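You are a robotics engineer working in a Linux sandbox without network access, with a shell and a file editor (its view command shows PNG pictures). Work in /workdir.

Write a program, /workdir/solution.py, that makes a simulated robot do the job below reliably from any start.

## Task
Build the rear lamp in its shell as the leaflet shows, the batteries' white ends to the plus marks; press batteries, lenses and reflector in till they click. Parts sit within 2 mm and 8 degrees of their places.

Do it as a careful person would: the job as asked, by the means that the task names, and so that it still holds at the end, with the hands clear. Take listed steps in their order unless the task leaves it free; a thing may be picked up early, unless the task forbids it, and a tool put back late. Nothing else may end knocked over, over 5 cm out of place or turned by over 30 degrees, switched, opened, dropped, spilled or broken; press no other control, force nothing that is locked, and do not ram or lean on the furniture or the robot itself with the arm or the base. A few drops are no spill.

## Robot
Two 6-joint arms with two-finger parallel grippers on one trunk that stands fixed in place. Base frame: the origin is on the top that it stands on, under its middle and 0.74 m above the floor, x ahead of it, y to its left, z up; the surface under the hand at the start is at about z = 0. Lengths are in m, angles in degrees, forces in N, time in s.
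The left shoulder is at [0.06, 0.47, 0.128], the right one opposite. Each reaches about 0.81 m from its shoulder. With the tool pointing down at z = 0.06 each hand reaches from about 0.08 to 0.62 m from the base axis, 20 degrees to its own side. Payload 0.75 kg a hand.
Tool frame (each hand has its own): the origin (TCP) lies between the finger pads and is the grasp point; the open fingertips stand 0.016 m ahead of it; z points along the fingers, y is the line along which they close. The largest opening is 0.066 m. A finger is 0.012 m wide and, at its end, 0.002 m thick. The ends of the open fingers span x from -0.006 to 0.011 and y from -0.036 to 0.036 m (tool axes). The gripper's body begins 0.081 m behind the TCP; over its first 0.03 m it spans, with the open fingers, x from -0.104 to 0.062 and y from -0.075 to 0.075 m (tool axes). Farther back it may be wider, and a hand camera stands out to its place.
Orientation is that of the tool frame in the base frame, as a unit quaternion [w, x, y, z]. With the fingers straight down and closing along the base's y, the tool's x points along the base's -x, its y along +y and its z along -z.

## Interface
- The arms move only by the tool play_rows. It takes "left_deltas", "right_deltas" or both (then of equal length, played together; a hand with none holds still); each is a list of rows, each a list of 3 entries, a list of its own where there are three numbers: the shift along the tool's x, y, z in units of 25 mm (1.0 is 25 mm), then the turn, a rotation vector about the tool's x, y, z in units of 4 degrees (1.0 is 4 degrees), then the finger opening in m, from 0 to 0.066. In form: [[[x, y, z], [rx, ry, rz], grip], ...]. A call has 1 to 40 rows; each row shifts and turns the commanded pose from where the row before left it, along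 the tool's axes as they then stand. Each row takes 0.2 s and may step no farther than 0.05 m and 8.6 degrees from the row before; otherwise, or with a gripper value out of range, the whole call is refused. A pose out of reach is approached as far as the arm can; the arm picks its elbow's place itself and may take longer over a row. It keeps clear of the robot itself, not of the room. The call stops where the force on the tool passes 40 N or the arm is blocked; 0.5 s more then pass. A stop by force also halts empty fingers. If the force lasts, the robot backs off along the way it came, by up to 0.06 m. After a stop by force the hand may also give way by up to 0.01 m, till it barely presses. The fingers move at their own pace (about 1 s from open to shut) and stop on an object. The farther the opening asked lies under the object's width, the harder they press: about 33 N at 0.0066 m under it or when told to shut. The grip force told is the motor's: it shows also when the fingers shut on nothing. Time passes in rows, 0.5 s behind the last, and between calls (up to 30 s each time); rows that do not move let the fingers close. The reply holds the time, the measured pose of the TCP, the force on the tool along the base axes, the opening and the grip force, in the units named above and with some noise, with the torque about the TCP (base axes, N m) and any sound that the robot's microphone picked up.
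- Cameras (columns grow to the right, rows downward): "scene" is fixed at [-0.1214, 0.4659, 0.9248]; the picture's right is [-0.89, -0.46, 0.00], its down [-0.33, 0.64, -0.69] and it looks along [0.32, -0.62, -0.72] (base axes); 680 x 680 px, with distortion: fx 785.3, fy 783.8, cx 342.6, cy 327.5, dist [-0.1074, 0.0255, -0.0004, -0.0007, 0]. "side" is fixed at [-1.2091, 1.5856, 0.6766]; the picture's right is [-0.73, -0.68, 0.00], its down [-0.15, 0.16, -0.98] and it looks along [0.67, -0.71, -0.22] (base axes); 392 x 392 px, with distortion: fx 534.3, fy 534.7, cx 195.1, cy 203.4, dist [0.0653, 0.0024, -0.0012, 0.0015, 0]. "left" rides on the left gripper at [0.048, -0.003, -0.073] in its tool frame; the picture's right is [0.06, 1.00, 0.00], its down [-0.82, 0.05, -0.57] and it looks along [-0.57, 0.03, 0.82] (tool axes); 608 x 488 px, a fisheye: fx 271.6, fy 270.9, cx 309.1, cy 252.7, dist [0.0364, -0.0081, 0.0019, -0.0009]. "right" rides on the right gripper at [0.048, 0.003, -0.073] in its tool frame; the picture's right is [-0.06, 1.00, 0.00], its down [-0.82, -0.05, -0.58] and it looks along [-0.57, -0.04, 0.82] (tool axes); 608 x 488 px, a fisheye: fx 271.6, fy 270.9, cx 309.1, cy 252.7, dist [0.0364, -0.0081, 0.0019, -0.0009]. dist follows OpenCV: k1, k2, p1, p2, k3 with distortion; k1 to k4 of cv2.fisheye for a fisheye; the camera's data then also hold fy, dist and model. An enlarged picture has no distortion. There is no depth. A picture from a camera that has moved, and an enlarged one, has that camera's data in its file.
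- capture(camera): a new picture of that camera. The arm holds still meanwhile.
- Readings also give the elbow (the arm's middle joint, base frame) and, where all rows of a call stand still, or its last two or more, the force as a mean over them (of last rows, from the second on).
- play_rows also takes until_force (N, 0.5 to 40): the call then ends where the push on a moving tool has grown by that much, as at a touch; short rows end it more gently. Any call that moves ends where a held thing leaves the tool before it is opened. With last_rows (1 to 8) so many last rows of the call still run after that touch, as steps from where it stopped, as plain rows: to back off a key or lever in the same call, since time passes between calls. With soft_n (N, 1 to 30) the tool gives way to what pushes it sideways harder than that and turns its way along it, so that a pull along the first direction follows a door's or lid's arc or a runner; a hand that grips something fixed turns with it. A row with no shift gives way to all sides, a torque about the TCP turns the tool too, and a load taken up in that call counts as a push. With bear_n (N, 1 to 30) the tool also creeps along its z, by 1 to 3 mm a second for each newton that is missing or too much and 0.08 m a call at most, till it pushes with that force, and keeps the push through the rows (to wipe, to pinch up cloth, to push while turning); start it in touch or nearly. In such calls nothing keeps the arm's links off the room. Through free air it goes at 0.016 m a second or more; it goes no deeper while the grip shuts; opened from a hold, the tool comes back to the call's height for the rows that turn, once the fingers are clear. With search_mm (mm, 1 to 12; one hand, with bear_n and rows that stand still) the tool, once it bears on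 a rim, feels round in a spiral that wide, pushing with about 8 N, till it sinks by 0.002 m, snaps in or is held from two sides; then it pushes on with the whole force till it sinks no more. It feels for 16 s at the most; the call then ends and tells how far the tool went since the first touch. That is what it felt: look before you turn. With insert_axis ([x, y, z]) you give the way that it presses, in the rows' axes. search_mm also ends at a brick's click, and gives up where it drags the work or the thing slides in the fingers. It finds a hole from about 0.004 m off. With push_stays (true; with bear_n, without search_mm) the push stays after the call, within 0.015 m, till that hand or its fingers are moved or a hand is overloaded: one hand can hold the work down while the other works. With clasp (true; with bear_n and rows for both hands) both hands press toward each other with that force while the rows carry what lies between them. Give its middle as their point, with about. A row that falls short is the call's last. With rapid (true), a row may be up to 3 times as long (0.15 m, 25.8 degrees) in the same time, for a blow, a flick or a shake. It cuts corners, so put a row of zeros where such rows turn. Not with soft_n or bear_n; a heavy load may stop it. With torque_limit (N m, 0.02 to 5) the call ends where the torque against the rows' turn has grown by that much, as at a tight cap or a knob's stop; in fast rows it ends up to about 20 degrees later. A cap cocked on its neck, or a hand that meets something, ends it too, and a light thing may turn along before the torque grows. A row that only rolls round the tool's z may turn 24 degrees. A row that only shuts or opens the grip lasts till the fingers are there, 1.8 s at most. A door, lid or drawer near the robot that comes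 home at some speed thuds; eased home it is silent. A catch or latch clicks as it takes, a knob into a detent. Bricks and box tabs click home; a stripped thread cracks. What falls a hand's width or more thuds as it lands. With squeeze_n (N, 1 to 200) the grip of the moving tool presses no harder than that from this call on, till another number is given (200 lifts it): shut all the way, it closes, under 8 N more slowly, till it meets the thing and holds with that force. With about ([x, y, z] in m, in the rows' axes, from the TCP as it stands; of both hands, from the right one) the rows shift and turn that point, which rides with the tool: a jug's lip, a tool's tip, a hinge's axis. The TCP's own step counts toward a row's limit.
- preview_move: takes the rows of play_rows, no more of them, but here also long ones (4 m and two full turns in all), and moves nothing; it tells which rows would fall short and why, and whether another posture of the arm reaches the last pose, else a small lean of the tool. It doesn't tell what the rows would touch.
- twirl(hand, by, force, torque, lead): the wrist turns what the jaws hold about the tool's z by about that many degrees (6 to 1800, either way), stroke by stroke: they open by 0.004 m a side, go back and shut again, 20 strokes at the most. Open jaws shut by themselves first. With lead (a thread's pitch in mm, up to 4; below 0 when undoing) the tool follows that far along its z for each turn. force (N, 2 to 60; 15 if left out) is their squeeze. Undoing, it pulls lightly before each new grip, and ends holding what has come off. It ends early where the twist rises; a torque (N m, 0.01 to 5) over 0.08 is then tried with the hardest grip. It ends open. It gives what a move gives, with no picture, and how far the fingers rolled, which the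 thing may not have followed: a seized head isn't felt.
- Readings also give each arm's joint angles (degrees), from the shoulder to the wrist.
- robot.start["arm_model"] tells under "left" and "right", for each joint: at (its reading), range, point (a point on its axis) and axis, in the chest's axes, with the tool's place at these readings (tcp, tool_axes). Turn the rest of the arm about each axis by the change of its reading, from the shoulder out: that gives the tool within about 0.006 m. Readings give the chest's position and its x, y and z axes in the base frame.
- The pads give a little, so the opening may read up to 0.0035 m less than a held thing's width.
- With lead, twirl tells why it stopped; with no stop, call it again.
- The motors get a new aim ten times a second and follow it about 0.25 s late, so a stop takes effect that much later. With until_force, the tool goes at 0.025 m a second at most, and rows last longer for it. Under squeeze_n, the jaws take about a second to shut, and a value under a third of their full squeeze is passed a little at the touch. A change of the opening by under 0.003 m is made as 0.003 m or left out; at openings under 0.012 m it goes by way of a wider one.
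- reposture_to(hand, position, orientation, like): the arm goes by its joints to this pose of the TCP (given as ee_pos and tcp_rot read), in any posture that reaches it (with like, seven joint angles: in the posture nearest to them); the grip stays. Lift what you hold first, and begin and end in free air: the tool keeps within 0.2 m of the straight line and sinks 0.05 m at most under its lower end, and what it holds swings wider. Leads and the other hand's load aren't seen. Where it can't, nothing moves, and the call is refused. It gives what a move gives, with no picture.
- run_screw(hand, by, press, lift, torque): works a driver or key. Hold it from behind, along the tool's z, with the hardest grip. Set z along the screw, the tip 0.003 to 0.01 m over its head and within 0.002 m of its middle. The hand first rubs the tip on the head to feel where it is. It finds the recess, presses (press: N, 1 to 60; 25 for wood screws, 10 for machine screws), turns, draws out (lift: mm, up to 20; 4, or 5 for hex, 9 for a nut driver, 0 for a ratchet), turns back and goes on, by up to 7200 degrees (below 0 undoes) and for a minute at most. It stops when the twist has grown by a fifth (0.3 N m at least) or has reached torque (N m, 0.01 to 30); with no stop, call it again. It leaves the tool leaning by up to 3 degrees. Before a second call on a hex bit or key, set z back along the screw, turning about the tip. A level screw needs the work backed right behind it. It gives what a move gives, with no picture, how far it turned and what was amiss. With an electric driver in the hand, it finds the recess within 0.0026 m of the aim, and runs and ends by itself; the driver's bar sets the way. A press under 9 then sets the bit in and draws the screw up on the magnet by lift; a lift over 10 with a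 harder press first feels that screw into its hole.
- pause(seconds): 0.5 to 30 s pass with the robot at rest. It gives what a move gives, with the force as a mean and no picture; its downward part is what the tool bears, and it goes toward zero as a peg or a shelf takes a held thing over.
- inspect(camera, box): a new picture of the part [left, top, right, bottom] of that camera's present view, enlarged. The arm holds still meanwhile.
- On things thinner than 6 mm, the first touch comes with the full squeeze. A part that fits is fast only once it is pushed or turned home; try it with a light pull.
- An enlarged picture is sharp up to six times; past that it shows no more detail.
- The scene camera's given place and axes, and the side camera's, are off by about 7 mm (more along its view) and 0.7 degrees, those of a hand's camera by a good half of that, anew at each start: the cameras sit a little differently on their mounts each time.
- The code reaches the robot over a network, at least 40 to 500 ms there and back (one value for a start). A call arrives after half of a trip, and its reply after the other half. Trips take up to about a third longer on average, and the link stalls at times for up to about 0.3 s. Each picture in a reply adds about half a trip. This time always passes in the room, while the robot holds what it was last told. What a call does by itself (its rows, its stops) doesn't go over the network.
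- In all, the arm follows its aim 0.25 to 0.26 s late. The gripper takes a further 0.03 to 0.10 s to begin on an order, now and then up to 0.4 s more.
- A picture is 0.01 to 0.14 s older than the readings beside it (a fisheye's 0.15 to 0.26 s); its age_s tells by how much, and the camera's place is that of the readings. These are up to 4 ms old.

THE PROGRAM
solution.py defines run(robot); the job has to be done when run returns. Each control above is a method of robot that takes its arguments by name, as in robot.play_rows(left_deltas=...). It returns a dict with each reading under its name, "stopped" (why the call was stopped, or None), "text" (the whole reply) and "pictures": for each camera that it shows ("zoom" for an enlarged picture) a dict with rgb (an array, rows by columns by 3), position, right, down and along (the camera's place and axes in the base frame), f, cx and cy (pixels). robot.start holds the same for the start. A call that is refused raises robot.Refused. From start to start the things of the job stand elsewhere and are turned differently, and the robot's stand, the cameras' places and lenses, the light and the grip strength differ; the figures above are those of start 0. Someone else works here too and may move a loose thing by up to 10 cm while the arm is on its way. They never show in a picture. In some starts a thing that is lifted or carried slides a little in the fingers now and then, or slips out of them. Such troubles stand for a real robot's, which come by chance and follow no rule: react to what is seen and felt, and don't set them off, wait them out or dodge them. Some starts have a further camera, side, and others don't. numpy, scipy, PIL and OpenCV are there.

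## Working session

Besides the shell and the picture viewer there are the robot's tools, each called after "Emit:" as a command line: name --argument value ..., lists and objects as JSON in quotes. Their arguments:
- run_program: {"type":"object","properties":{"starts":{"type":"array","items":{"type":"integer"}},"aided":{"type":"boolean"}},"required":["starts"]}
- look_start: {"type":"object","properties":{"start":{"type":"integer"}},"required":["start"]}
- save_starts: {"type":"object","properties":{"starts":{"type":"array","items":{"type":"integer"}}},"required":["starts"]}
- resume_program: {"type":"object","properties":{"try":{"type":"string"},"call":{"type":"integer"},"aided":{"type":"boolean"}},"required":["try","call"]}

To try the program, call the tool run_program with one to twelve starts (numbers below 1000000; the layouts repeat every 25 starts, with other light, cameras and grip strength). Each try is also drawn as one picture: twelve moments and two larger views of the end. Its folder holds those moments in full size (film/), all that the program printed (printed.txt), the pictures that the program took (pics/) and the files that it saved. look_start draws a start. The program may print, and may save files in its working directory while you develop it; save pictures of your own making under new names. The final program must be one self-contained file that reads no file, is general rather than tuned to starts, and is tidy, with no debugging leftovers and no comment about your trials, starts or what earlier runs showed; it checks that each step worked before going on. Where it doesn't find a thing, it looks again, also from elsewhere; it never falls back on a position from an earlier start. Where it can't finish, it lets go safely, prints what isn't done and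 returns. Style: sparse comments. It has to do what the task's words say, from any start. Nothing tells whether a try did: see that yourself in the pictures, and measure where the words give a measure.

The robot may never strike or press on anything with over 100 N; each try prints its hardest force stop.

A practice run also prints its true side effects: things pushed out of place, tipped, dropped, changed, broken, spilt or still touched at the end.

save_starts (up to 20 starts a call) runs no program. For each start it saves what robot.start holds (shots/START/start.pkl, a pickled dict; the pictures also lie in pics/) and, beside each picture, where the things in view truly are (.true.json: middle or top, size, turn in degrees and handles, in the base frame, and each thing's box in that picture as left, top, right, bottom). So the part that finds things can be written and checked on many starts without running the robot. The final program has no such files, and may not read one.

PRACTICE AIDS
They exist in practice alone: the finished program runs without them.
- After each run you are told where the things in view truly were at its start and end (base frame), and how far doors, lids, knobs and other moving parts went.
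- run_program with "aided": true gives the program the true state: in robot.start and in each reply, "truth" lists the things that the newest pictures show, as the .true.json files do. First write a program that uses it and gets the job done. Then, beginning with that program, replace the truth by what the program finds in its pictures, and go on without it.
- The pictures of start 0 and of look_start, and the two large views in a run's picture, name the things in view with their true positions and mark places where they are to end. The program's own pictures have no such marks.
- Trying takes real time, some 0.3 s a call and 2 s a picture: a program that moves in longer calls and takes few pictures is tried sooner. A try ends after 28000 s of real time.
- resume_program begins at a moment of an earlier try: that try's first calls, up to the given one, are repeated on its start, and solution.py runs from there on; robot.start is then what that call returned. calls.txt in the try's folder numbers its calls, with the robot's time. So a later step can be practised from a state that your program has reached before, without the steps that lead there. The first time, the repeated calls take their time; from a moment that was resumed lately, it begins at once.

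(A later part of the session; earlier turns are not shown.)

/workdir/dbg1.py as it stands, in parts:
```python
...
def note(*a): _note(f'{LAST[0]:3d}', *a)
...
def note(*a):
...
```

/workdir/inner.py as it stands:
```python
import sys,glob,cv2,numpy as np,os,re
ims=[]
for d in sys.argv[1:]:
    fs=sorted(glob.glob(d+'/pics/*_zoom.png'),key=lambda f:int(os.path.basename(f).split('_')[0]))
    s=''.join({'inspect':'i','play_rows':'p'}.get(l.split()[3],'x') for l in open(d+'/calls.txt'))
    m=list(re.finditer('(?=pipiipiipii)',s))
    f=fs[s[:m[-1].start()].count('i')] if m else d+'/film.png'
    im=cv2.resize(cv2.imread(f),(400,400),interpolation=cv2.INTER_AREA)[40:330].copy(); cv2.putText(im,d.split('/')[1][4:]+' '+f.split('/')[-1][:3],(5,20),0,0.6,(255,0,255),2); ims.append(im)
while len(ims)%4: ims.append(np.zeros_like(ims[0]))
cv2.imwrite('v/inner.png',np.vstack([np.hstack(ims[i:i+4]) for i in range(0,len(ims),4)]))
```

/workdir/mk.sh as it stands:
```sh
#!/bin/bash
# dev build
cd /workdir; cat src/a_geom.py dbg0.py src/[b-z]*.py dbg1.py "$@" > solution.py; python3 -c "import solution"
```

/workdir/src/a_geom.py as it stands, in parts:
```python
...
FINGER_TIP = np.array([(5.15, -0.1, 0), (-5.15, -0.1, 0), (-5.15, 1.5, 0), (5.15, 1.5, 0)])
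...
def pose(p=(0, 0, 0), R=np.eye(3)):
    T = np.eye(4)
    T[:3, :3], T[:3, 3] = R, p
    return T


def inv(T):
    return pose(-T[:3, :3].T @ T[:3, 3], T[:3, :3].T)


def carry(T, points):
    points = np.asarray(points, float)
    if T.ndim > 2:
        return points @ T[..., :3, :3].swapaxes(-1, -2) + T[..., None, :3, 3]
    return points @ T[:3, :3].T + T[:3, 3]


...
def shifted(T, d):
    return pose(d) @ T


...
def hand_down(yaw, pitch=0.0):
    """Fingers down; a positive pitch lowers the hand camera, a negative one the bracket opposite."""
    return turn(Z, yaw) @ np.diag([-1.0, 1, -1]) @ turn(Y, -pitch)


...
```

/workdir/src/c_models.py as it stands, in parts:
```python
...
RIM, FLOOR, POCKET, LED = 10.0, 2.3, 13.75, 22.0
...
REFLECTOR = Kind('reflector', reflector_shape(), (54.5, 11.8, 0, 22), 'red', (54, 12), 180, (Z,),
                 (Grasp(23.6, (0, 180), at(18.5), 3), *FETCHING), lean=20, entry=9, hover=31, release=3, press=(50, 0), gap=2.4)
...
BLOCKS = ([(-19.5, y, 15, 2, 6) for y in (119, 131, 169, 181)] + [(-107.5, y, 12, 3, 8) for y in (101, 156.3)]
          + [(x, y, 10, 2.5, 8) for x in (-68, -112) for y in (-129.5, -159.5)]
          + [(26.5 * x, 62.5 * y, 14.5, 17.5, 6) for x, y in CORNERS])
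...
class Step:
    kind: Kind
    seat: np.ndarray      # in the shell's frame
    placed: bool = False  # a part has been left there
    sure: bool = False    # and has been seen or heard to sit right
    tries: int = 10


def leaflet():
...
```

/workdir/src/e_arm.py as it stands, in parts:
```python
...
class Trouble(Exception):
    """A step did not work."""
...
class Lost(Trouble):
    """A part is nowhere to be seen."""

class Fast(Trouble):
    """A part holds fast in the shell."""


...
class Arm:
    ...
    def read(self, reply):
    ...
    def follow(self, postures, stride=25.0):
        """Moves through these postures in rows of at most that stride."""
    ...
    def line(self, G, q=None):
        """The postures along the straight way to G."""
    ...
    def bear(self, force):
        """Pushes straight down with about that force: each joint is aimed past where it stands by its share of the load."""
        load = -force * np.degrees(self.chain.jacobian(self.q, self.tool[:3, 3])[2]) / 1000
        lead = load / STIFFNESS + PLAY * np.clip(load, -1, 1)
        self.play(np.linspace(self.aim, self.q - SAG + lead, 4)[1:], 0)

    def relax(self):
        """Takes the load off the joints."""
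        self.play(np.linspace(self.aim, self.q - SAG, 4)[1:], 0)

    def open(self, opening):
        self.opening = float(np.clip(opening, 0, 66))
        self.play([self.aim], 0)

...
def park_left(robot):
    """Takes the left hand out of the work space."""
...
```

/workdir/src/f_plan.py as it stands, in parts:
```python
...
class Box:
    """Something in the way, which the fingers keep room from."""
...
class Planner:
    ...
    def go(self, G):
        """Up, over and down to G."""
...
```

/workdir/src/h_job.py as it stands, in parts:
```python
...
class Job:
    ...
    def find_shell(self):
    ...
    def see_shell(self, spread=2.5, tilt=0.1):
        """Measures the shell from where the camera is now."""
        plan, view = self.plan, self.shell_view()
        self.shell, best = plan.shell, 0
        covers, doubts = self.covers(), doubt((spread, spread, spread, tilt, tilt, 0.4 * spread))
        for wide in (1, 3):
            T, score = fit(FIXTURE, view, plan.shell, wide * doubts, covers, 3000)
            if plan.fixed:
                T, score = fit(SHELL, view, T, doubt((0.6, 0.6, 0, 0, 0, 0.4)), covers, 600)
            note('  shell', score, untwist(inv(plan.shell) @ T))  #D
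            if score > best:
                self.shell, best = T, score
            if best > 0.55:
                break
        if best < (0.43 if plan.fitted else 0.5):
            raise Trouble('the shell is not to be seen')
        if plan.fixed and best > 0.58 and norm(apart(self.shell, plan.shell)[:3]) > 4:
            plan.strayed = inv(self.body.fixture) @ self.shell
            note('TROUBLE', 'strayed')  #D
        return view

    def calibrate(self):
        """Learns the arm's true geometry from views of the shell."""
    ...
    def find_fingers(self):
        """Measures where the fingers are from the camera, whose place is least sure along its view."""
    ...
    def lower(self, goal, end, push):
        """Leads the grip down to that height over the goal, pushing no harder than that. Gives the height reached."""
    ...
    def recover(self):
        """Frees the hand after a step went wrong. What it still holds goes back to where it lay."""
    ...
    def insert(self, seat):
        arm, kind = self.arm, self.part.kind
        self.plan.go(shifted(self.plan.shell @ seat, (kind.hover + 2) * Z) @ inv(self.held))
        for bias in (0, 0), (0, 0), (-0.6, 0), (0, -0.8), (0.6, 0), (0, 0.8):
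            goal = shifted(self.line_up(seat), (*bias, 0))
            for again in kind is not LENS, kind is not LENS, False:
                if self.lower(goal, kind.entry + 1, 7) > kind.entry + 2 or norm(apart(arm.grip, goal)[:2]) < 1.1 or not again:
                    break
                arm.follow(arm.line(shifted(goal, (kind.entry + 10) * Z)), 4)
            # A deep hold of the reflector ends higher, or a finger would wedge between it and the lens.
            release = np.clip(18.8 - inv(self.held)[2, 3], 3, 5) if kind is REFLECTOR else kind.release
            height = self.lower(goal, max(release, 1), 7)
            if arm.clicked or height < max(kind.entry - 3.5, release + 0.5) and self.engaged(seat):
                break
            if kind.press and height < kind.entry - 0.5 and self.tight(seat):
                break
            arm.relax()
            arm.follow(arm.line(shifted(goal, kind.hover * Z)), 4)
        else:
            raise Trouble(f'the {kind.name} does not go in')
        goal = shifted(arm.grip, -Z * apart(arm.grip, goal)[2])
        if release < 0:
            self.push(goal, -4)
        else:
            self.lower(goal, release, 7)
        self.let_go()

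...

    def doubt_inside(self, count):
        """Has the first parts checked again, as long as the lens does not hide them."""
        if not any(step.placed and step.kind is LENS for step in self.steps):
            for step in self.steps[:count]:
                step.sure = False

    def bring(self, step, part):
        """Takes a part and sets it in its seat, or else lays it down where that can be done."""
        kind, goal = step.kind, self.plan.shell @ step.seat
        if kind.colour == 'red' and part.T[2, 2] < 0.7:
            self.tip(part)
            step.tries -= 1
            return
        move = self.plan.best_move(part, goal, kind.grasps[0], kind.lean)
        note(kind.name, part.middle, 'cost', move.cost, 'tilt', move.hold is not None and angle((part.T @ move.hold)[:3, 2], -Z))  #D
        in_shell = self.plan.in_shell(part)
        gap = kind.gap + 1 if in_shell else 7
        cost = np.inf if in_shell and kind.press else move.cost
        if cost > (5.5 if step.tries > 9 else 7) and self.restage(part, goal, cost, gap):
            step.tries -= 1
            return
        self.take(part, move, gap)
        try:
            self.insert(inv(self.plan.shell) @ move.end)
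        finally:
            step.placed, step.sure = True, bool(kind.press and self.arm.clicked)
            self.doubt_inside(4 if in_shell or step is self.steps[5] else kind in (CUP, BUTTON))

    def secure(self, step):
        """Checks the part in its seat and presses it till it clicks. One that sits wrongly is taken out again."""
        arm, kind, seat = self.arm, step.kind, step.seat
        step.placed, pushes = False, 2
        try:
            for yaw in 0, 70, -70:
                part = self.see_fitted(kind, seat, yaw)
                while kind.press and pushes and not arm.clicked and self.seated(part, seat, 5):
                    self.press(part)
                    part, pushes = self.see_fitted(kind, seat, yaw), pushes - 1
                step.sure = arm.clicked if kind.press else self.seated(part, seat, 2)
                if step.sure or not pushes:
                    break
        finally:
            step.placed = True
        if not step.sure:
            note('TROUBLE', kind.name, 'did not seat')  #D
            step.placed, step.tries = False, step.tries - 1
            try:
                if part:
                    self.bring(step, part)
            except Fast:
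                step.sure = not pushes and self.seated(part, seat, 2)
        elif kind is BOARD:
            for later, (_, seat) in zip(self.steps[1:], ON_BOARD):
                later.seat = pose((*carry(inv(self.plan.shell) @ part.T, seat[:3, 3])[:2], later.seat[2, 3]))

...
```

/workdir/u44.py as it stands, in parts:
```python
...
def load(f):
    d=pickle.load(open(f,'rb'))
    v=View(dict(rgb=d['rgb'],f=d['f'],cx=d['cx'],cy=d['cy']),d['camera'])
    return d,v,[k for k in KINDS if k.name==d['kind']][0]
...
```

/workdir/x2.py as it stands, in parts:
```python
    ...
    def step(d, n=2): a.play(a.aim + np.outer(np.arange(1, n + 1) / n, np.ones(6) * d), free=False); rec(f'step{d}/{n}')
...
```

```bash
cd /workdir; python3 - <<'E'
import re
def sub(f, a, b):
    s = open(f).read(); assert s.count(a) == 1, (f, a, s.count(a)); open(f, 'w').write(s.replace(a, b))
sub('src/e_arm.py', '''class Fast(Trouble):''', '''class Astray(Trouble):
    """The shell is not seen to sit in its fixture."""


class Fast(Trouble):''')
sub('src/h_job.py', "raise Trouble('the shell is not to be seen')", "raise Astray('the shell is not to be seen')")
sub('src/h_job.py', "release = np.clip(18.8 - inv(self.held)[2, 3], 3, 5) if kind is REFLECTOR else kind.release",
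    "tips = carry(inv(self.held), FINGER_TIP)[:, 2].min()\n            release = np.clip(18.8 - tips, 3, 5) if kind is REFLECTOR else kind.release")
sub('src/h_job.py', '''    def doubt_inside(self, count):''', '''    def pat_shell(self):
        """Presses lightly on the shell's middle, in case it has been lifted and has caught in its fixture."""
        arm, G = self.arm, self.plan.shell @ pose(RIM * Z, hand_down(0))
        arm.opening = 66
        self.plan.go(shifted(G, 30 * Z))
        self.lower(G, 0, 10)
        arm.relax()
        arm.follow(arm.line(shifted(G, 30 * Z)), 5)

    def doubt_inside(self, count):''')
sub('src/h_job.py', "for yaw in 0, 70, -70:", "for yaw in np.roll((0, 70, -70), step.misses):")
sub('src/h_job.py', '''                step.tries -= 1
                self.recover()
''', '''                step.tries -= 1
                self.recover()
                if isinstance(trouble, Astray):
                    step.misses += 1
                    with suppress(Trouble):
                        self.pat_shell()
''')
sub('src/c_models.py', '''    tries: int = 10
''', '''    tries: int = 10
    misses: int = 0       # how often the shell was not seen
''')
E
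cat > x20.py <<'E'


_build, _run = Job.build, run
def build(self):
    import pickle
    self.body.__dict__.update(pickle.load(open('/workdir/body231.pkl', 'rb')))
Job.build = build
E
sed -n 1,200p src/d_kin.py | grep -n "class Body" -A32 | head -60
```

```text
61:class Body:
62-    """The arm as it truly is: joint offsets, camera mount and the fixture's place, from views of the shell in it."""
63-
64-    DOUBT = np.array([2.5] * 6 + [3, 3, 7, 0.8, 0.8, 0.8] + [40, 40, 2, 0.2, 0.2, 10])
65-
66-    def __init__(self, joints, mount):
67-        self.chain, self.given_mount, self.mount = joints, mount, mount
68-        self.offset, self.views = np.zeros(6), []
69-        self.fixture = self.first_seen = None
70-        self.fingers = inv(mount) @ pose(FINGERTIPS)
71-
72-    def camera(self, q):
73-        return self.chain.forward(q + self.offset) @ self.mount
74-
75-    def grip(self, q):
76-        return self.camera(q) @ self.fingers
77-
78-    def reach(self, G):
79-        q, room = self.chain.reach(G @ inv(self.mount @ self.fingers))
80-        return q - self.offset, room
81-
82-    def solve(self, G, q):
83-        q, reached = self.chain.solve(G @ inv(self.mount @ self.fingers), q + self.offset)
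84-        return q - self.offset, reached
85-
86-    def learn(self, q, seen):
87-        """Takes in a view: the shell's pose in the camera's frame at the posture q."""
88-        self.views.append((q, seen))
89-        qs, seen = (np.array(column) for column in zip(*self.views))
90-
91-        def misses(x):
92-            x = x * self.DOUBT
93-            found = self.chain.forward(qs + x[:6]) @ self.given_mount @ twist(x[6:12]) @ seen
```

```bash
cd /workdir; cat > x20.py <<'E'


def build(self):
    import pickle
    park_left(self.robot); self.find_shell(); self.calibrate(); self.find_fingers()
    b = self.body
    pickle.dump(dict(body={k: getattr(b, k) for k in ('mount', 'offset', 'fixture', 'first_seen', 'fingers')}, white=self.white), open('cal.pkl', 'wb'))
    raise Lost('probe')
Job.build = build
E
./mk.sh x20.py
```

```text
(no output)
```

Emit:
run_program --starts '[231]' --aided true

```text
start 231: the program ran to its end; ended at 48 s after 26 calls; force stops 0; side effects: none; picture: runs/075_start231/film.png
truly, at the start (base frame, m): circuit board middle [0.205, -0.034, 0.01], turned 38.0 degrees; mirror cup middle [0.391, -0.229, 0.009], turned -144.0 degrees; mirror cup middle [0.122, -0.089, 0.005], turned 42.0 degrees; lamp button middle [0.245, -0.325, 0.01], turned -89.0 degrees; battery middle [0.219, -0.364, 0.014], turned -90.0 degrees; side lens middle [0.259, -0.256, 0.007], turned 61.0 degrees; battery middle [0.315, -0.363, 0.009], turned -113.0 degrees; side lens middle [0.261, -0.187, 0.007], turned 42.0 degrees; lamp lens middle [0.419, -0.131, 0.015], turned -95.0 degrees; reflector middle [0.051, -0.275, 0.011], turned 97.0 degrees; new jockey wheel middle [0.238, 0.355, 0.015], turned -90.0 degrees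; cage plate middle [0.44, 0.222, 0.014], turned -90.0 degrees; new jockey wheel middle [0.238, 0.27, 0.015], turned -90.0 degrees; leaflet middle [0.586, -0.268, 0.133], turned -89.0 degrees; leaflet middle [0.629, 0.25, 0.133], turned -90.0 degrees; lamp shell middle [0.33, -0.21, 0.012], turned -90.0 degrees
truly, at the end (base frame, m): circuit board middle [0.205, -0.034, 0.01], turned 38.0 degrees; mirror cup middle [0.391, -0.229, 0.009], turned -144.0 degrees; mirror cup middle [0.122, -0.089, 0.005], turned 42.0 degrees; lamp button middle [0.245, -0.325, 0.01], turned -89.0 degrees; battery middle [0.219, -0.364, 0.014], turned -90.0 degrees; side lens middle [0.259, -0.256, 0.007], turned 61.0 degrees; battery middle [0.315, -0.363, 0.009], turned -113.0 degrees; side lens middle [0.261, -0.187, 0.007], turned 42.0 degrees; lamp lens middle [0.419, -0.131, 0.015], turned -95.0 degrees; reflector middle [0.051, -0.275, 0.011], turned 97.0 degrees; lamp shell middle [0.33, -0.21, 0.012], turned -90.0 degrees; new jockey wheel middle [0.238, 0.355, 0.015], turned -90.0 degrees; leaflet middle [0.586, -0.268, 0.133], turned -89.0 degrees; cage plate middle [0.44, 0.222, 0.014], turned -90.0 degrees; new jockey wheel middle [0.238, 0.27, 0.015], turned -90.0 degrees; scrap tray middle [0.295, 0.082, 0.011], turned -90.0 degrees
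Stopped: probe. Not fitted: circuit board, mirror cup, mirror cup, button, battery, battery, lamp lens, reflector, side lens, side lens.
```

```bash
cd /workdir; python3 - <<'E'
import pickle
c=pickle.load(open('runs/075_start231/cal.pkl','rb'))
import numpy as np
body={k:np.array(v).tolist() for k,v in c['body'].items()}
open('x21.py','w').write(f'''

_build, _run = Job.build, run
def build(self):
    for k, v in {body!r}.items(): setattr(self.body, k, np.array(v))
    self.white = np.array({np.array(c['white']).tolist()!r})
    self.plan.fixed = [Box(self.body.fixture, (x - a, y - b, 0), (x + a, y + b, top), 2) for x, y, a, b, top in BLOCKS]
    for step in self.steps[:8]: step.placed = True
    for step in self.steps[:7]: step.sure = True
    self.find_shell = self.calibrate = self.find_fingers = lambda: None
    _build(self)
Job.build = build
def run(robot):
    robot.start['pictures'] = robot.capture(camera='right')['pictures']
    _run(robot)
''')
E
./mk.sh x21.py
```

```text
(no output)
```

Emit:
resume_program --try "069_start231" --call 367

```text
start 231: the program ran to its end; ended at 1024 s after 256 calls; force stops 0; side effects: none; picture: runs/076_start231/film.png
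truly, at the start (base frame, m): circuit board middle [0.205, -0.034, 0.01], turned 38.0 degrees; mirror cup middle [0.391, -0.229, 0.009], turned -144.0 degrees; mirror cup middle [0.122, -0.089, 0.005], turned 42.0 degrees; lamp button middle [0.245, -0.325, 0.01], turned -89.0 degrees; battery middle [0.219, -0.364, 0.014], turned -90.0 degrees; side lens middle [0.259, -0.256, 0.007], turned 61.0 degrees; battery middle [0.315, -0.363, 0.009], turned -113.0 degrees; side lens middle [0.261, -0.187, 0.007], turned 42.0 degrees; lamp lens middle [0.419, -0.131, 0.015], turned -95.0 degrees; reflector middle [0.051, -0.275, 0.011], turned 97.0 degrees; new jockey wheel middle [0.238, 0.355, 0.015], turned -90.0 degrees; cage plate middle [0.44, 0.222, 0.014], turned -90.0 degrees; new jockey wheel middle [0.238, 0.27, 0.015], turned -90.0 degrees; leaflet middle [0.586, -0.268, 0.133], turned -89.0 degrees; leaflet middle [0.629, 0.25, 0.133], turned -90.0 degrees; lamp shell middle [0.33, -0.21, 0.012], turned -90.0 degrees
truly, at the end (base frame, m): circuit board middle [0.344, -0.209, 0.018], turned -90.0 degrees; lamp button middle [0.344, -0.209, 0.027], turned -164.0 degrees; side lens middle [0.331, -0.148, 0.018], turned 90.0 degrees; side lens middle [0.331, -0.271, 0.018], turned -90.0 degrees; lamp lens middle [0.344, -0.209, 0.018], turned -90.0 degrees; reflector middle [0.317, -0.209, 0.018], turned -90.0 degrees; lamp shell middle [0.331, -0.209, 0.012], turned -90.0 degrees; new jockey wheel middle [0.238, 0.355, 0.015], turned -90.0 degrees; leaflet middle [0.586, -0.268, 0.133], turned -89.0 degrees; cage plate middle [0.44, 0.222, 0.014], turned -90.0 degrees; new jockey wheel middle [0.238, 0.27, 0.015], turned -90.0 degrees; scrap tray middle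 [0.295, 0.082, 0.011], turned -90.0 degrees; worn jockey wheel middle [0.47, 0.053, 0.003], turned -90.0 degrees; leaflet middle [0.629, 0.25, 0.133], turned -90.0 degrees; thumb nut middle [0.277, 0.188, 0.013], turned -90.0 degrees; sixteen-tooth cog middle [0.168, 0.71, 0.021], turned -90.0 degrees
Trying again: the shell is not to be seen.
The rear lamp is built.
```

```bash
cd /workdir; cp old/final4.py solution.py; grep -v "held\|preview\|  saw" runs/076_start231/log.txt | cut -c1-140 | head -50
```

```text
  8   shell 0.31 [ 1.11  0.76 -0.22 -0.09 -0.05  0.46]
  8   shell 0.31 [ 1.12  0.89 -0.17 -0.47 -0.18  0.32]
  8 TROUBLE the shell is not to be seen
  8     low 29.49 [ 0.9  -0.24 -0.08 -0.04  0.22] [1.  1.5 3.5]
  8     low 26.68 [ 0.13  0.17 -0.06  0.19  0.02] [-0.5 -0.6  2.2]
  8     low 23.69 [-0.03 -0.76 -0.25 -0.11 -0.13] [2.7 1.9 2.1]
  8     low 22.47 [ 0.1  -0.56 -0.2  -0.15 -0.13] [ 0.8 -0.1  3.2]
  8     low 20.54 [-0.56  0.01 -0.12  0.13 -0.  ] [1.2 1.  3.5]
  8     low 20.06 [ 0.03  0.56  0.09 -0.08 -0.11] [ 0.9  1.7 11.2]
  9   shell 0.53 [ 0.33 -0.05 -0.45 -0.09  0.12  0.05]
  9   shell 0.57 [ 0.22 -0.06 -0.48 -0.16  0.5   0.05]
  9   fitted 0.61 [-0.03  0.21  1.37 -0.4   0.04 -0.13] reflector
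  9   fitted 0.63 [-0.12  1.32  2.02 -1.25  0.09 -0.3 ] reflector
  9     low 14.90 [-0.55  1.02  0.05  0.09 -0.21] [0.9 0.9 4. ]
  9     low 12.34 [-0.5  -0.68  0.01  0.14 -0.32] [1.5 2.4 3.3]
  9     low 10.67 [-0.11 -0.28  0.18 -0.03  0.  ] [-0.2  0.6  4. ]
  9     low 7.03 [-0.25 -0.44 -0.32  0.    0.37] [-0.7 -1.4  2.7]
  9     low 3.13 [-0.86  0.38  0.03  0.1   0.19] [1.7 1.7 2.1]
  9     low 2.78 [ 0.28 -0.03  0.16 -0.03 -0.17] [-1.  -0.3  3.1]
  9     low 0.60 [ 1.    0.24  0.11 -0.06 -0.37] [1.  0.7 3.7]
  9     low -0.53 [ 0.91 -0.13 -0.11 -0.24 -0.  ] [2.2 1.6 5.9]
  9     low -0.84 [ 1.08  0.07  0.13 -0.17  0.09] [ 1.2  1.  11.5]
  9     bear 12 [ 0.86  0.09 -1.24  0.18 -0.15  0.06] [ 1.6  2.3 18.5]
  9    REPLY ['heard: snap'] None
  9     bear 16 [ 0.53 -0.25 -2.15  0.23 -0.08  0.06] [ 1.7  2.1 21. ]
 10   shell 0.63 [ 0.21  0.37 -0.31 -0.04  0.06 -0.02]
 10   fitted 0.66 [-0.34  0.37  1.25 -0.1   0.67 -0.07] reflector
 10   fitted 0.63 [-0.13  0.41  1.27 -0.15  0.09 -0.05] reflector
 11   ways [(0.28, [-0.7, -0.7, 0.0]), (0.27, [0.7, 0.7, -0.2]), (-0.11, [0.5, 0.5, -0.8])]
 12   ways [(0.58, [-0.7, -0.7, 0.0]), (0.45, [0.7, 0.7, -0.0])]
 12 side lens [ 245.73 -108.12    5.76] cost 10.14 tilt 39.20
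 12   restage 0.01 5.31
 13   over 0.70 [ 0.37 -0.02  0.58  0.34 -0.18 -0.13]
 13   at [-0.67  0.89 -1.61 -0.16  0.11 -0.19] [1.7 1.3 2.8]
 13   at [-0.97  1.33  0.13  0.19  0.22  0.46] [-3.9 -8.5  4.1]
 13   at [-1.16  1.02  0.19  0.19  0.08 -0.18] [ -4.3 -10.5   3.8]
 13   at [-0.23  0.55  0.2   0.19 -0.02  0.03] [-2.3 -6.9  0.7]
 13   width 38.20 32.70 [ 1.84 -1.66  0.02  0.03 -0.09  0.33]
 15     low 15.17 [ 0.39  1.02 -0.11  0.02 -0.21] [0.9 2.4 2.9]
 15     low 13.58 [ 0.39  0.23 -0.12  0.05 -0.19] [ 6.5  6.9 -0.7]
 15     low 10.02 [ 0.76 -1.13 -0.14 -0.2   0.03] [ 2.5  3.3 -2. ]
 15     low 5.83 [-0.73 -1.72 -0.28  0.18  0.05] [0.5 1.2 2.2]
 15     low 4.67 [-0.26 -0.89 -0.05  0.02  0.06] [0.  0.1 2.5]
 15     low 0.84 [-0.41 -1.02 -0.19  0.21  0.03] [-1.8 -3.3  2.1]
 15     low 0.04 [-0.5  -0.72 -0.18  0.21  0.04] [-2.  -3.7  5.7]
 15     low -0.29 [ 0.84  0.96  0.25 -0.15  0.05] [-0.6 -0.4  6.6]
 15     low -0.31 [ 0.97  1.09  0.31 -0.18  0.04] [1.2 0.1 9.5]
 15     low -0.16 [ 1.01  1.35  0.15 -0.04  0.05] [-3.2 -5.4  1.8]
 15     low -0.18 [ 1.44  1.78  0.27 -0.12  0.03] [3.5 3.  6.2]
 15     low -0.10 [ 0.82  1.06  0.28 -0.14  0.14] [-2.  -2.4  3.3]
```

```bash
cd /workdir; python3 - <<'E'
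def sub(f, a, b):
    s = open(f).read(); assert s.count(a) == 1, (f, a, s.count(a)); open(f, 'w').write(s.replace(a, b))
sub('src/h_job.py', '''        self.plan.go(shifted(G, 30 * Z))
        self.lower(G, 0, 10)
        arm.relax()
''', '''        self.plan.go(shifted(G, 30 * Z))
        clicked, arm.clicked = arm.clicked, False
        try:
            self.lower(G, 0, 9)
            arm.bear(10)
        finally:
            arm.clicked |= clicked
        arm.relax()
''')
E
cat >> x21.py <<'E'
_left = Job.left
Job.left = property(lambda self: [s for s in self.steps[:8] if not s.sure])
Job.survey = lambda self, missing=None: None
E
./mk.sh x21.py
```

```text
(no output)
```

Emit:
resume_program --try "069_start231" --call 367

```text
start 231: the program ran to its end; ended at 673 s after 46 calls; force stops 0; side effects: none; picture: runs/077_start231/film.png
truly, at the start (base frame, m): circuit board middle [0.205, -0.034, 0.01], turned 38.0 degrees; mirror cup middle [0.391, -0.229, 0.009], turned -144.0 degrees; mirror cup middle [0.122, -0.089, 0.005], turned 42.0 degrees; lamp button middle [0.245, -0.325, 0.01], turned -89.0 degrees; battery middle [0.219, -0.364, 0.014], turned -90.0 degrees; side lens middle [0.259, -0.256, 0.007], turned 61.0 degrees; battery middle [0.315, -0.363, 0.009], turned -113.0 degrees; side lens middle [0.261, -0.187, 0.007], turned 42.0 degrees; lamp lens middle [0.419, -0.131, 0.015], turned -95.0 degrees; reflector middle [0.051, -0.275, 0.011], turned 97.0 degrees; new jockey wheel middle [0.238, 0.355, 0.015], turned -90.0 degrees; cage plate middle [0.44, 0.222, 0.014], turned -90.0 degrees; new jockey wheel middle [0.238, 0.27, 0.015], turned -90.0 degrees; leaflet middle [0.586, -0.268, 0.133], turned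 -89.0 degrees; leaflet middle [0.629, 0.25, 0.133], turned -90.0 degrees; lamp shell middle [0.33, -0.21, 0.012], turned -90.0 degrees
truly, at the end (base frame, m): circuit board middle [0.344, -0.209, 0.018], turned -90.0 degrees; lamp button middle [0.344, -0.209, 0.027], turned -164.0 degrees; side lens middle [0.259, -0.256, 0.007], turned 61.0 degrees; side lens middle [0.258, -0.11, 0.007], turned 46.0 degrees; lamp lens middle [0.344, -0.209, 0.018], turned -90.0 degrees; reflector middle [0.317, -0.209, 0.018], turned -90.0 degrees; lamp shell middle [0.331, -0.209, 0.012], turned -90.0 degrees; new jockey wheel middle [0.238, 0.355, 0.015], turned -90.0 degrees; leaflet middle [0.586, -0.268, 0.133], turned -89.0 degrees; cage plate middle [0.44, 0.222, 0.014], turned -90.0 degrees; new jockey wheel middle [0.238, 0.27, 0.015], turned -90.0 degrees; scrap tray middle [0.295, 0.082, 0.011], turned -90.0 degrees; worn jockey wheel middle [0.47, 0.053, 0.003], turned -90.0 degrees; leaflet middle [0.629, 0.25, 0.133], turned -90.0 degrees; thumb nut middle [0.277, 0.188, 0.013], turned -90.0 degrees; sixteen-tooth cog middle [0.168, 0.71, 0.021], turned -90.0 degrees
Trying again: the shell is not to be seen.
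The rear lamp is built.
```

Emit:
resume_program --try "069_start231" --call 366

```text
start 231: the program ran to its end; ended at 669 s after 44 calls; force stops 0; side effects: none; picture: runs/078_start231/film.png
truly, at the start (base frame, m): circuit board middle [0.205, -0.034, 0.01], turned 38.0 degrees; mirror cup middle [0.391, -0.229, 0.009], turned -144.0 degrees; mirror cup middle [0.122, -0.089, 0.005], turned 42.0 degrees; lamp button middle [0.245, -0.325, 0.01], turned -89.0 degrees; battery middle [0.219, -0.364, 0.014], turned -90.0 degrees; side lens middle [0.259, -0.256, 0.007], turned 61.0 degrees; battery middle [0.315, -0.363, 0.009], turned -113.0 degrees; side lens middle [0.261, -0.187, 0.007], turned 42.0 degrees; lamp lens middle [0.419, -0.131, 0.015], turned -95.0 degrees; reflector middle [0.051, -0.275, 0.011], turned 97.0 degrees; new jockey wheel middle [0.238, 0.355, 0.015], turned -90.0 degrees; cage plate middle [0.44, 0.222, 0.014], turned -90.0 degrees; new jockey wheel middle [0.238, 0.27, 0.015], turned -90.0 degrees; leaflet middle [0.586, -0.268, 0.133], turned -89.0 degrees; leaflet middle [0.629, 0.25, 0.133], turned -90.0 degrees; lamp shell middle [0.33, -0.21, 0.012], turned -90.0 degrees
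truly, at the end (base frame, m): circuit board middle [0.344, -0.209, 0.018], turned -90.0 degrees; lamp button middle [0.344, -0.209, 0.027], turned -165.0 degrees; side lens middle [0.259, -0.256, 0.007], turned 61.0 degrees; side lens middle [0.258, -0.11, 0.007], turned 46.0 degrees; lamp lens middle [0.344, -0.21, 0.018], turned -90.0 degrees; reflector middle [0.317, -0.21, 0.018], turned -90.0 degrees; lamp shell middle [0.33, -0.21, 0.012], turned -90.0 degrees; new jockey wheel middle [0.238, 0.355, 0.015], turned -90.0 degrees; leaflet middle [0.586, -0.268, 0.133], turned -89.0 degrees; cage plate middle [0.44, 0.222, 0.014], turned -90.0 degrees; new jockey wheel middle [0.238, 0.27, 0.015], turned -90.0 degrees; scrap tray middle [0.295, 0.082, 0.011], turned -90.0 degrees; worn jockey wheel middle [0.47, 0.053, 0.003], turned -90.0 degrees; leaflet middle [0.629, 0.25, 0.133], turned -90.0 degrees; thumb nut middle [0.277, 0.188, 0.013], turned -90.0 degrees; sixteen-tooth cog middle [0.168, 0.71, 0.021], turned -90.0 degrees
Trying again: the shell is not to be seen.
The rear lamp is built.
```

```bash
cd /workdir; cp old/final4.py solution.py; for r in 077 078; do grep -v "held\|preview\|  saw" runs/${r}_start231/log.txt | cut -c1-120 | head -32; echo; done
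```

```text
  1   shell 0.29 [ 1.54  0.56 -0.35 -0.07 -0.03  0.52]
  1   shell 0.29 [ 1.58  0.63 -0.38 -0.26 -0.15  0.45]
  1 TROUBLE the shell is not to be seen
  1     low 33.85 [ 1.58  0.49  0.14 -0.13 -0.24] [-0.8 -0.5  4.1]
  1     low 31.61 [ 1.12 -0.    0.19 -0.18 -0.24] [0.6 1.  4.2]
  1     low 28.83 [-0.05  0.45 -0.06  0.1   0.04] [1.2 0.9 3. ]
  1     low 26.40 [-0.5   0.07 -0.01  0.01 -0.1 ] [2.  1.4 2.7]
  1     low 25.49 [-0.27  0.55  0.03 -0.02 -0.09] [1.2 0.5 3.3]
  1     low 22.59 [-0.32  0.35  0.08 -0.07  0.  ] [0.8 1.2 3.9]
  1     low 21.03 [-0.46 -0.19 -0.07  0.04 -0.  ] [-0.1  0.1  2.1]
  1     low 19.94 [ 0.45  0.75  0.15 -0.13 -0.03] [ 0.3 -0.1  7.4]
  1     low 19.63 [ 0.57  0.84  0.2  -0.19 -0.12] [-1.7 -1.9 12.2]
  1     low 16.53 [-0.3  -0.07 -0.28  0.3  -0.04] [-4.9 -5.  -0.7]
  1     low 16.12 [ 0.52  0.88 -0.02  0.05 -0.03] [0.3 1.5 4.6]
  1     low 15.70 [ 0.67  1.11  0.06 -0.03 -0.13] [ 1.1  2.4 12.8]
  1     low 16.38 [ 0.63  1.01  0.45 -0.29 -0.03] [5.2 5.6 0.9]
  1     low 16.17 [ 0.73  0.89  0.41 -0.26 -0.05] [-3.2 -2.7  3.9]
  1     low 15.85 [ 0.71  0.99  0.14 -0.22 -0.04] [-5.2 -4.6 10.6]
  1     low 15.78 [ 0.77  1.    0.12 -0.09 -0.04] [-5.5 -5.   8.2]
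  1     low 15.60 [ 0.77  1.11  0.14 -0.09 -0.04] [-0.9  0.7 16.6]
  2   shell 0.54 [ 0.48  0.11 -0.36 -0.1   0.1   0.1 ]
  2   shell 0.53 [ 0.42  0.09 -0.38 -0.2   0.48  0.07]
  2   fitted 0.63 [-0.17  0.49  1.7  -0.39  0.85 -0.1 ] reflector
  2   fitted 0.64 [-0.24  1.57  2.41 -1.08  1.02 -0.15] reflector
  2     low 14.51 [ 0.76  1.18  0.2  -0.02 -0.06] [0.4 1.1 3. ]
  2     low 12.79 [ 0.64 -0.23  0.02  0.23 -0.03] [0.7 2.5 2.3]
  2     low 9.38 [ 0.01 -0.6  -0.14  0.4  -0.02] [0.2 0.2 3.3]
  2     low 6.54 [ 0.27 -1.48 -0.26 -0.17 -0.14] [2.3 1.3 3.1]
  2     low 4.37 [-1.17 -0.85 -0.1   0.04  0.25] [-1.  -0.7  2.8]
  2     low 2.86 [-0.35 -0.6  -0.06 -0.04 -0.26] [0.1 0.2 3.3]
  2     low 1.00 [ 0.04 -0.    0.03 -0.13 -0.24] [0.3 0.  3.4]
  2     low -1.02 [-0.54  0.34  0.1   0.19  0.43] [-1.6 -1.1  4.8]

  1   shell 0.29 [ 1.55  0.31 -0.22 -0.08 -0.05  0.48]
  1   shell 0.29 [ 1.64  0.37 -0.36 -0.33 -0.18  0.36]
  1 TROUBLE the shell is not to be seen
  1     low 32.07 [ 2.36  1.26  0.46 -0.32 -0.2 ] [-1.6 -1.3  2.6]
  1     low 30.62 [ 0.3  -0.84  0.02  0.12  0.  ] [-0.9 -0.6  1.6]
  1     low 29.47 [ 0.29 -0.31  0.12 -0.   -0.05] [1.6 0.7 2.7]
  1     low 26.27 [-0.5   0.01 -0.2  -0.15  0.27] [0.4 0.2 2.9]
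  1     low 25.04 [-0.92 -0.01 -0.12  0.09  0.08] [ 0.1 -0.5  1.8]
  1     low 22.61 [ 0.06  0.98  0.11  0.04 -0.1 ] [0.8 1.1 2. ]
  1     low 21.13 [ 1.34 -0.19 -0.01 -0.23 -0.19] [ 1.5 -0.1  2.9]
  1     low 20.16 [ 0.63  0.11  0.13 -0.08 -0.25] [0.1 0.3 6.6]
  1     low 16.69 [ 0.02 -0.17 -0.09  0.22 -0.17] [0.6 1.1 3.2]
  1     low 15.61 [ 0.22  0.08 -0.02  0.02  0.16] [ 0.1  1.8 12.1]
  1     low 15.67 [ 0.27  0.12  0.1  -0.09  0.05] [ 0.9  1.1 12.7]
  1     low 15.89 [ 0.33 -0.01  0.06 -0.09 -0.05] [-4.6 -5.7  3.1]
  1     low 15.53 [ 0.43  0.12  0.17 -0.23 -0.13] [-0.5  0.  15.8]
  1     low 15.74 [ 0.49  0.12  0.16 -0.2  -0.15] [-5.9 -6.1  6.4]
  1     low 15.58 [ 0.68  0.28 -0.02 -0.1   0.03] [-6.1 -8.5 13.7]
  2   shell 0.54 [ 0.31  0.19 -0.32 -0.09  0.11  0.04]
  2   shell 0.54 [ 0.26  0.17 -0.36 -0.19  0.48  0.02]
  2   fitted 0.65 [-0.09  0.43  1.65 -0.43  0.69 -0.14] reflector
  2   fitted 0.66 [-0.16  1.55  2.37 -1.2   0.77 -0.21] reflector
  2     low 15.32 [-0.66  0.6   0.13 -0.13 -0.2 ] [1.4 1.4 4.3]
  2     low 12.65 [ 0.24  0.65  0.11 -0.13 -0.19] [0.3 0.2 3.1]
  2     low 8.99 [-0.15 -0.15 -0.26  0.25  0.24] [-1.5 -0.6  1.4]
  2     low 8.14 [ 0.43  0.36 -0.16  0.07 -0.16] [1.  0.3 3. ]
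  2     low 5.49 [ 0.41  0.18  0.05 -0.13 -0.17] [0.6 0.8 4.5]
  2     low 2.97 [ 0.74  0.67  0.28 -0.34  0.26] [0.4 0.4 4.3]
  2     low 0.81 [ 0.04 -0.57 -0.05 -0.03  0.18] [0.8 0.7 3.3]
  2     low -1.08 [-0.48 -0.44  0.17  0.08 -0.  ] [1.8 2.3 8.8]
  2     low -1.22 [-0.5  -0.4   0.   -0.12  0.03] [-1.4 -2.1 10.6]
  2     bear 12 [-0.78 -0.27 -1.63  0.02 -0.08  0.02] [ 2.7  2.4 19.8]
```

```bash
cd /workdir; cat > x22.py <<'E'


_find = Job.find
def find(self, kind):
    if not getattr(self.step, 'patted', False):
        self.step.patted = True
        note('PAT', kind.name); self.pat_shell(); note('PATTED', self.arm.clicked)
    return _find(self, kind)
Job.find = find
E
./mk.sh x22.py
```

```text
(no output)
```

Emit:
run_program --starts '[233,237]'

```text
start 233: the program ran to its end; ended at 1681 s after 830 calls; force stops 0; side effects: none; picture: runs/079_start233/film.png
truly, at the start (base frame, m): circuit board middle [0.106, -0.172, 0.006], turned 168.0 degrees; mirror cup middle [0.229, -0.358, 0.009], turned 55.0 degrees; mirror cup middle [0.396, 0.071, 0.005], turned -45.0 degrees; lamp button middle [0.255, -0.097, 0.01], turned 28.0 degrees; battery middle [0.237, -0.293, 0.009], turned -89.0 degrees; side lens middle [0.25, -0.216, 0.007], turned 19.0 degrees; battery middle [0.278, -0.367, 0.009], turned -90.0 degrees; side lens middle [0.131, -0.05, 0.003], turned -120.0 degrees; lamp lens middle [0.425, -0.38, 0.015], turned 81.0 degrees; reflector middle [0.108, -0.312, 0.011], turned 114.0 degrees; new jockey wheel middle [0.238, 0.355, 0.015], turned -90.0 degrees; lamp shell middle [0.33, -0.21, 0.012], turned -90.0 degrees; leaflet middle [0.613, -0.219, 0.133], turned -87.0 degrees; cage plate middle [0.44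, 0.222, 0.014], turned -90.0 degrees; new jockey wheel middle [0.238, 0.27, 0.015], turned -90.0 degrees; leaflet middle [0.629, 0.25, 0.133], turned -90.0 degrees
truly, at the end (base frame, m): circuit board middle [0.344, -0.21, 0.018], turned -90.0 degrees; mirror cup middle [0.344, -0.232, 0.019], turned -15.0 degrees; lamp button middle [0.344, -0.209, 0.027], turned 149.0 degrees; side lens middle [0.33, -0.271, 0.018], turned -90.0 degrees; side lens middle [0.33, -0.148, 0.018], turned 90.0 degrees; lamp lens middle [0.344, -0.21, 0.018], turned 90.0 degrees; reflector middle [0.317, -0.21, 0.018], turned -90.0 degrees; lamp shell middle [0.33, -0.21, 0.012], turned -90.0 degrees; leaflet middle [0.613, -0.219, 0.133], turned -87.0 degrees; scrap tray middle [0.295, 0.082, 0.011], turned -90.0 degrees; new jockey wheel middle [0.238, 0.355, 0.015], turned -90.0 degrees; worn jockey wheel middle [0.47, 0.053, 0.003], turned -90.0 degrees; cage plate middle [0.44, 0.222, 0.014], turned -90.0 degrees; new jockey wheel middle [0.238, 0.27, 0.015], turned -90.0 degrees; leaflet middle [0.629, 0.25, 0.133], turned -90.0 degrees; worn jockey wheel middle [0.47, 0.115, 0.003], turned -90.0 degrees
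The rear lamp is built.

start 237: the program ran to its end; ended at 1272 s after 697 calls; force stops 0; side effects: none; picture: runs/079_start237/film.png
truly, at the start (base frame, m): circuit board middle [0.125, -0.085, 0.006], turned -61.0 degrees; mirror cup middle [0.359, -0.06, 0.009], turned -65.0 degrees; mirror cup middle [0.244, -0.188, 0.009], turned 83.0 degrees; lamp button middle [0.354, -0.134, 0.01], turned 161.0 degrees; battery middle [0.232, -0.297, 0.009], turned -59.0 degrees; side lens middle [0.416, -0.401, 0.007], turned 71.0 degrees; battery middle [0.222, -0.364, 0.009], turned -98.0 degrees; side lens middle [0.415, -0.201, 0.007], turned 97.0 degrees; lamp lens middle [0.115, -0.29, 0.011], turned 152.0 degrees; reflector middle [0.431, -0.054, 0.015], turned 128.0 degrees; new jockey wheel middle [0.238, 0.305, 0.015], turned -90.0 degrees; lamp shell middle [0.33, -0.26, 0.012], turned -90.0 degrees; sixteen-tooth cog middle [0.168, 0.66, 0.021], turned -90.0 degrees; new jockey wheel middle [0.238, 0.22, 0.015], turned -90.0 degrees; cage plate middle [0.44, 0.172, 0.014], turned -90.0 degrees; leaflet middle [0.629, 0.2, 0.133], turned -90.0 degrees
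truly, at the end (base frame, m): circuit board middle [0.344, -0.26, 0.018], turned -90.0 degrees; mirror cup middle [0.345, -0.238, 0.019], turned -169.0 degrees; mirror cup middle [0.344, -0.282, 0.019], turned 82.0 degrees; lamp button middle [0.344, -0.26, 0.027], turned 72.0 degrees; battery middle [0.317, -0.235, 0.016], turned -90.0 degrees; side lens middle [0.33, -0.198, 0.018], turned 90.0 degrees; battery middle [0.317, -0.284, 0.017], turned -90.0 degrees; side lens middle [0.33, -0.321, 0.018], turned -90.0 degrees; lamp lens middle [0.344, -0.26, 0.018], turned -90.0 degrees; reflector middle [0.317, -0.26, 0.018], turned 90.0 degrees; lamp shell middle [0.33, -0.26, 0.012], turned -90.0 degrees; new jockey wheel middle [0.238, 0.305, 0.015], turned -90.0 degrees; leaflet middle [0.62, -0.267, 0.133], turned -88.0 degrees; scrap tray middle [0.295, 0.032, 0.011], turned -90.0 degrees; worn jockey wheel middle [0.47, 0.003, 0.003], turned -90.0 degrees; sixteen-tooth cog middle [0.168, 0.66, 0.021], turned -90.0 degrees
The rear lamp is built.
```

```bash
cd /workdir; cp old/final4.py solution.py; for r in runs/079_start*; do grep -B1 "PATTED\|TROUBLE\|ODD" $r/log.txt | grep -v '^--' | cut -c1-110; echo; done; python3 inner.py runs/079_start*
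```

```text
 17     low 0.73 [ 0.5   0.15  0.09 -0.06 -0.37] [-1.8 -1.4  9.7]
 17 PATTED False
 26     low 0.78 [ 0.65  0.76  0.05 -0.28  0.15] [-0.6 -0.7  9.5]
 26 PATTED False
 37     low 0.76 [ 1.5   1.74  0.05 -0.36  0.31] [-1.9 -2.5 11.1]
 37 PATTED False
 49     low 0.47 [0.48 0.35 0.04 0.   0.02] [ 1.5  3.  13.7]
 49 PATTED False
 60     low 0.87 [ 0.43  0.47 -0.01 -0.19  0.19] [ 1.3  1.2 13. ]
 60 PATTED False
 69     low 0.66 [ 0.44  0.47  0.08  0.04 -0.22] [-6.5 -4.3  9.1]
 69 PATTED True
 98     low 0.73 [ 0.61 -0.11  0.15 -0.13 -0.6 ] [-6.3 -7.2  9.3]
 98 PATTED True
106     low 14.84 [ 0.65 -0.1   0.03 -0.11  0.17] [-2.4 -3.4 10.2]
106 PATTED True
116     low 14.64 [ 0.21  0.88  0.08 -0.06  0.32] [-3.  -2.6 16.1]
116 PATTED True
133     low 14.76 [ 0.33  0.4   0.22  0.02 -0.03] [-3.3 -3.3 13.7]
133 PATTED True

 18     low 0.79 [ 0.41  0.09 -0.08 -0.04  0.03] [-3.5 -2.4 12.2]
 18 PATTED False
 27     low 0.91 [ 0.93  0.22 -0.28  0.11  0.07] [-6.8 -5.5  9.3]
 27 PATTED False
 38     low 0.73 [-1.51 -0.45 -0.05  0.1   0.5 ] [-4.8 -4.7 14.5]
 38 PATTED False
 49     low 0.80 [ 0.72  0.53  0.07 -0.08  0.03] [-0.3 -2.2 10.3]
 49 PATTED False
 60     low 0.89 [ 0.09  0.64  0.04  0.04 -0.25] [-3.1 -1.8 14.8]
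 60 PATTED False
 67     low 0.64 [ 1.04  0.33  0.11 -0.15 -0.11] [ 0.6  0.9 10.9]
 67 PATTED True
 83     low 0.54 [ 0.63  0.73  0.09 -0.14 -0.  ] [ 2.5  1.3 11.9]
 83 PATTED True
 91     low 14.98 [ 0.82  1.19  0.17 -0.28 -0.76] [-6.1 -4.2  9.6]
 91 PATTED True
101     low 14.88 [ 0.31  0.53  0.15 -0.21 -0.21] [-4.1 -2.5  9.8]
101 PATTED True
114     low 14.91 [ 1.15  1.12  0.11 -0.02 -0.05] [-2.9 -1.3 12.5]
114 PATTED True
```

```bash
cd /workdir; ./final.sh; cp solution.py old/final5.py; mkdir -p old/src_1310; cp src/* old/src_1310/; diff old/final4.py old/final5.py
```

```text
once: ['run', '__post_init__']
lines 1873 longest 130 over130 0
560a561
>     misses: int = 0       # how often the shell was not seen
682a684,687
> class Astray(Trouble):
>     """The shell is not seen to sit in its fixture."""
> 
> 
1381c1386
<             raise Trouble('the shell is not to be seen')
---
>             raise Astray('the shell is not to be seen')
1709c1714,1715
<             release = np.clip(18.8 - inv(self.held)[2, 3], 3, 5) if kind is REFLECTOR else kind.release
---
>             tips = carry(inv(self.held), FINGER_TIP)[:, 2].min()
>             release = np.clip(18.8 - tips, 3, 5) if kind is REFLECTOR else kind.release
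1759a1766,1779
>     def pat_shell(self):
>         """Presses lightly on the shell's middle, in case it has been lifted and has caught in its fixture."""
>         arm, G = self.arm, self.plan.shell @ pose(RIM * Z, hand_down(0))
>         arm.opening = 66
>         self.plan.go(shifted(G, 30 * Z))
>         clicked, arm.clicked = arm.clicked, False
>         try:
>             self.lower(G, 0, 9)
>             arm.bear(10)
>         finally:
>             arm.clicked |= clicked
>         arm.relax()
>         arm.follow(arm.line(shifted(G, 30 * Z)), 5)
> 
1792c1812
<             for yaw in 0, 70, -70:
---
>             for yaw in np.roll((0, 70, -70), step.misses):
1833a1854,1857
>                 if isinstance(trouble, Astray):
>                     step.misses += 1
>                     with suppress(Trouble):
>                         self.pat_shell()
```

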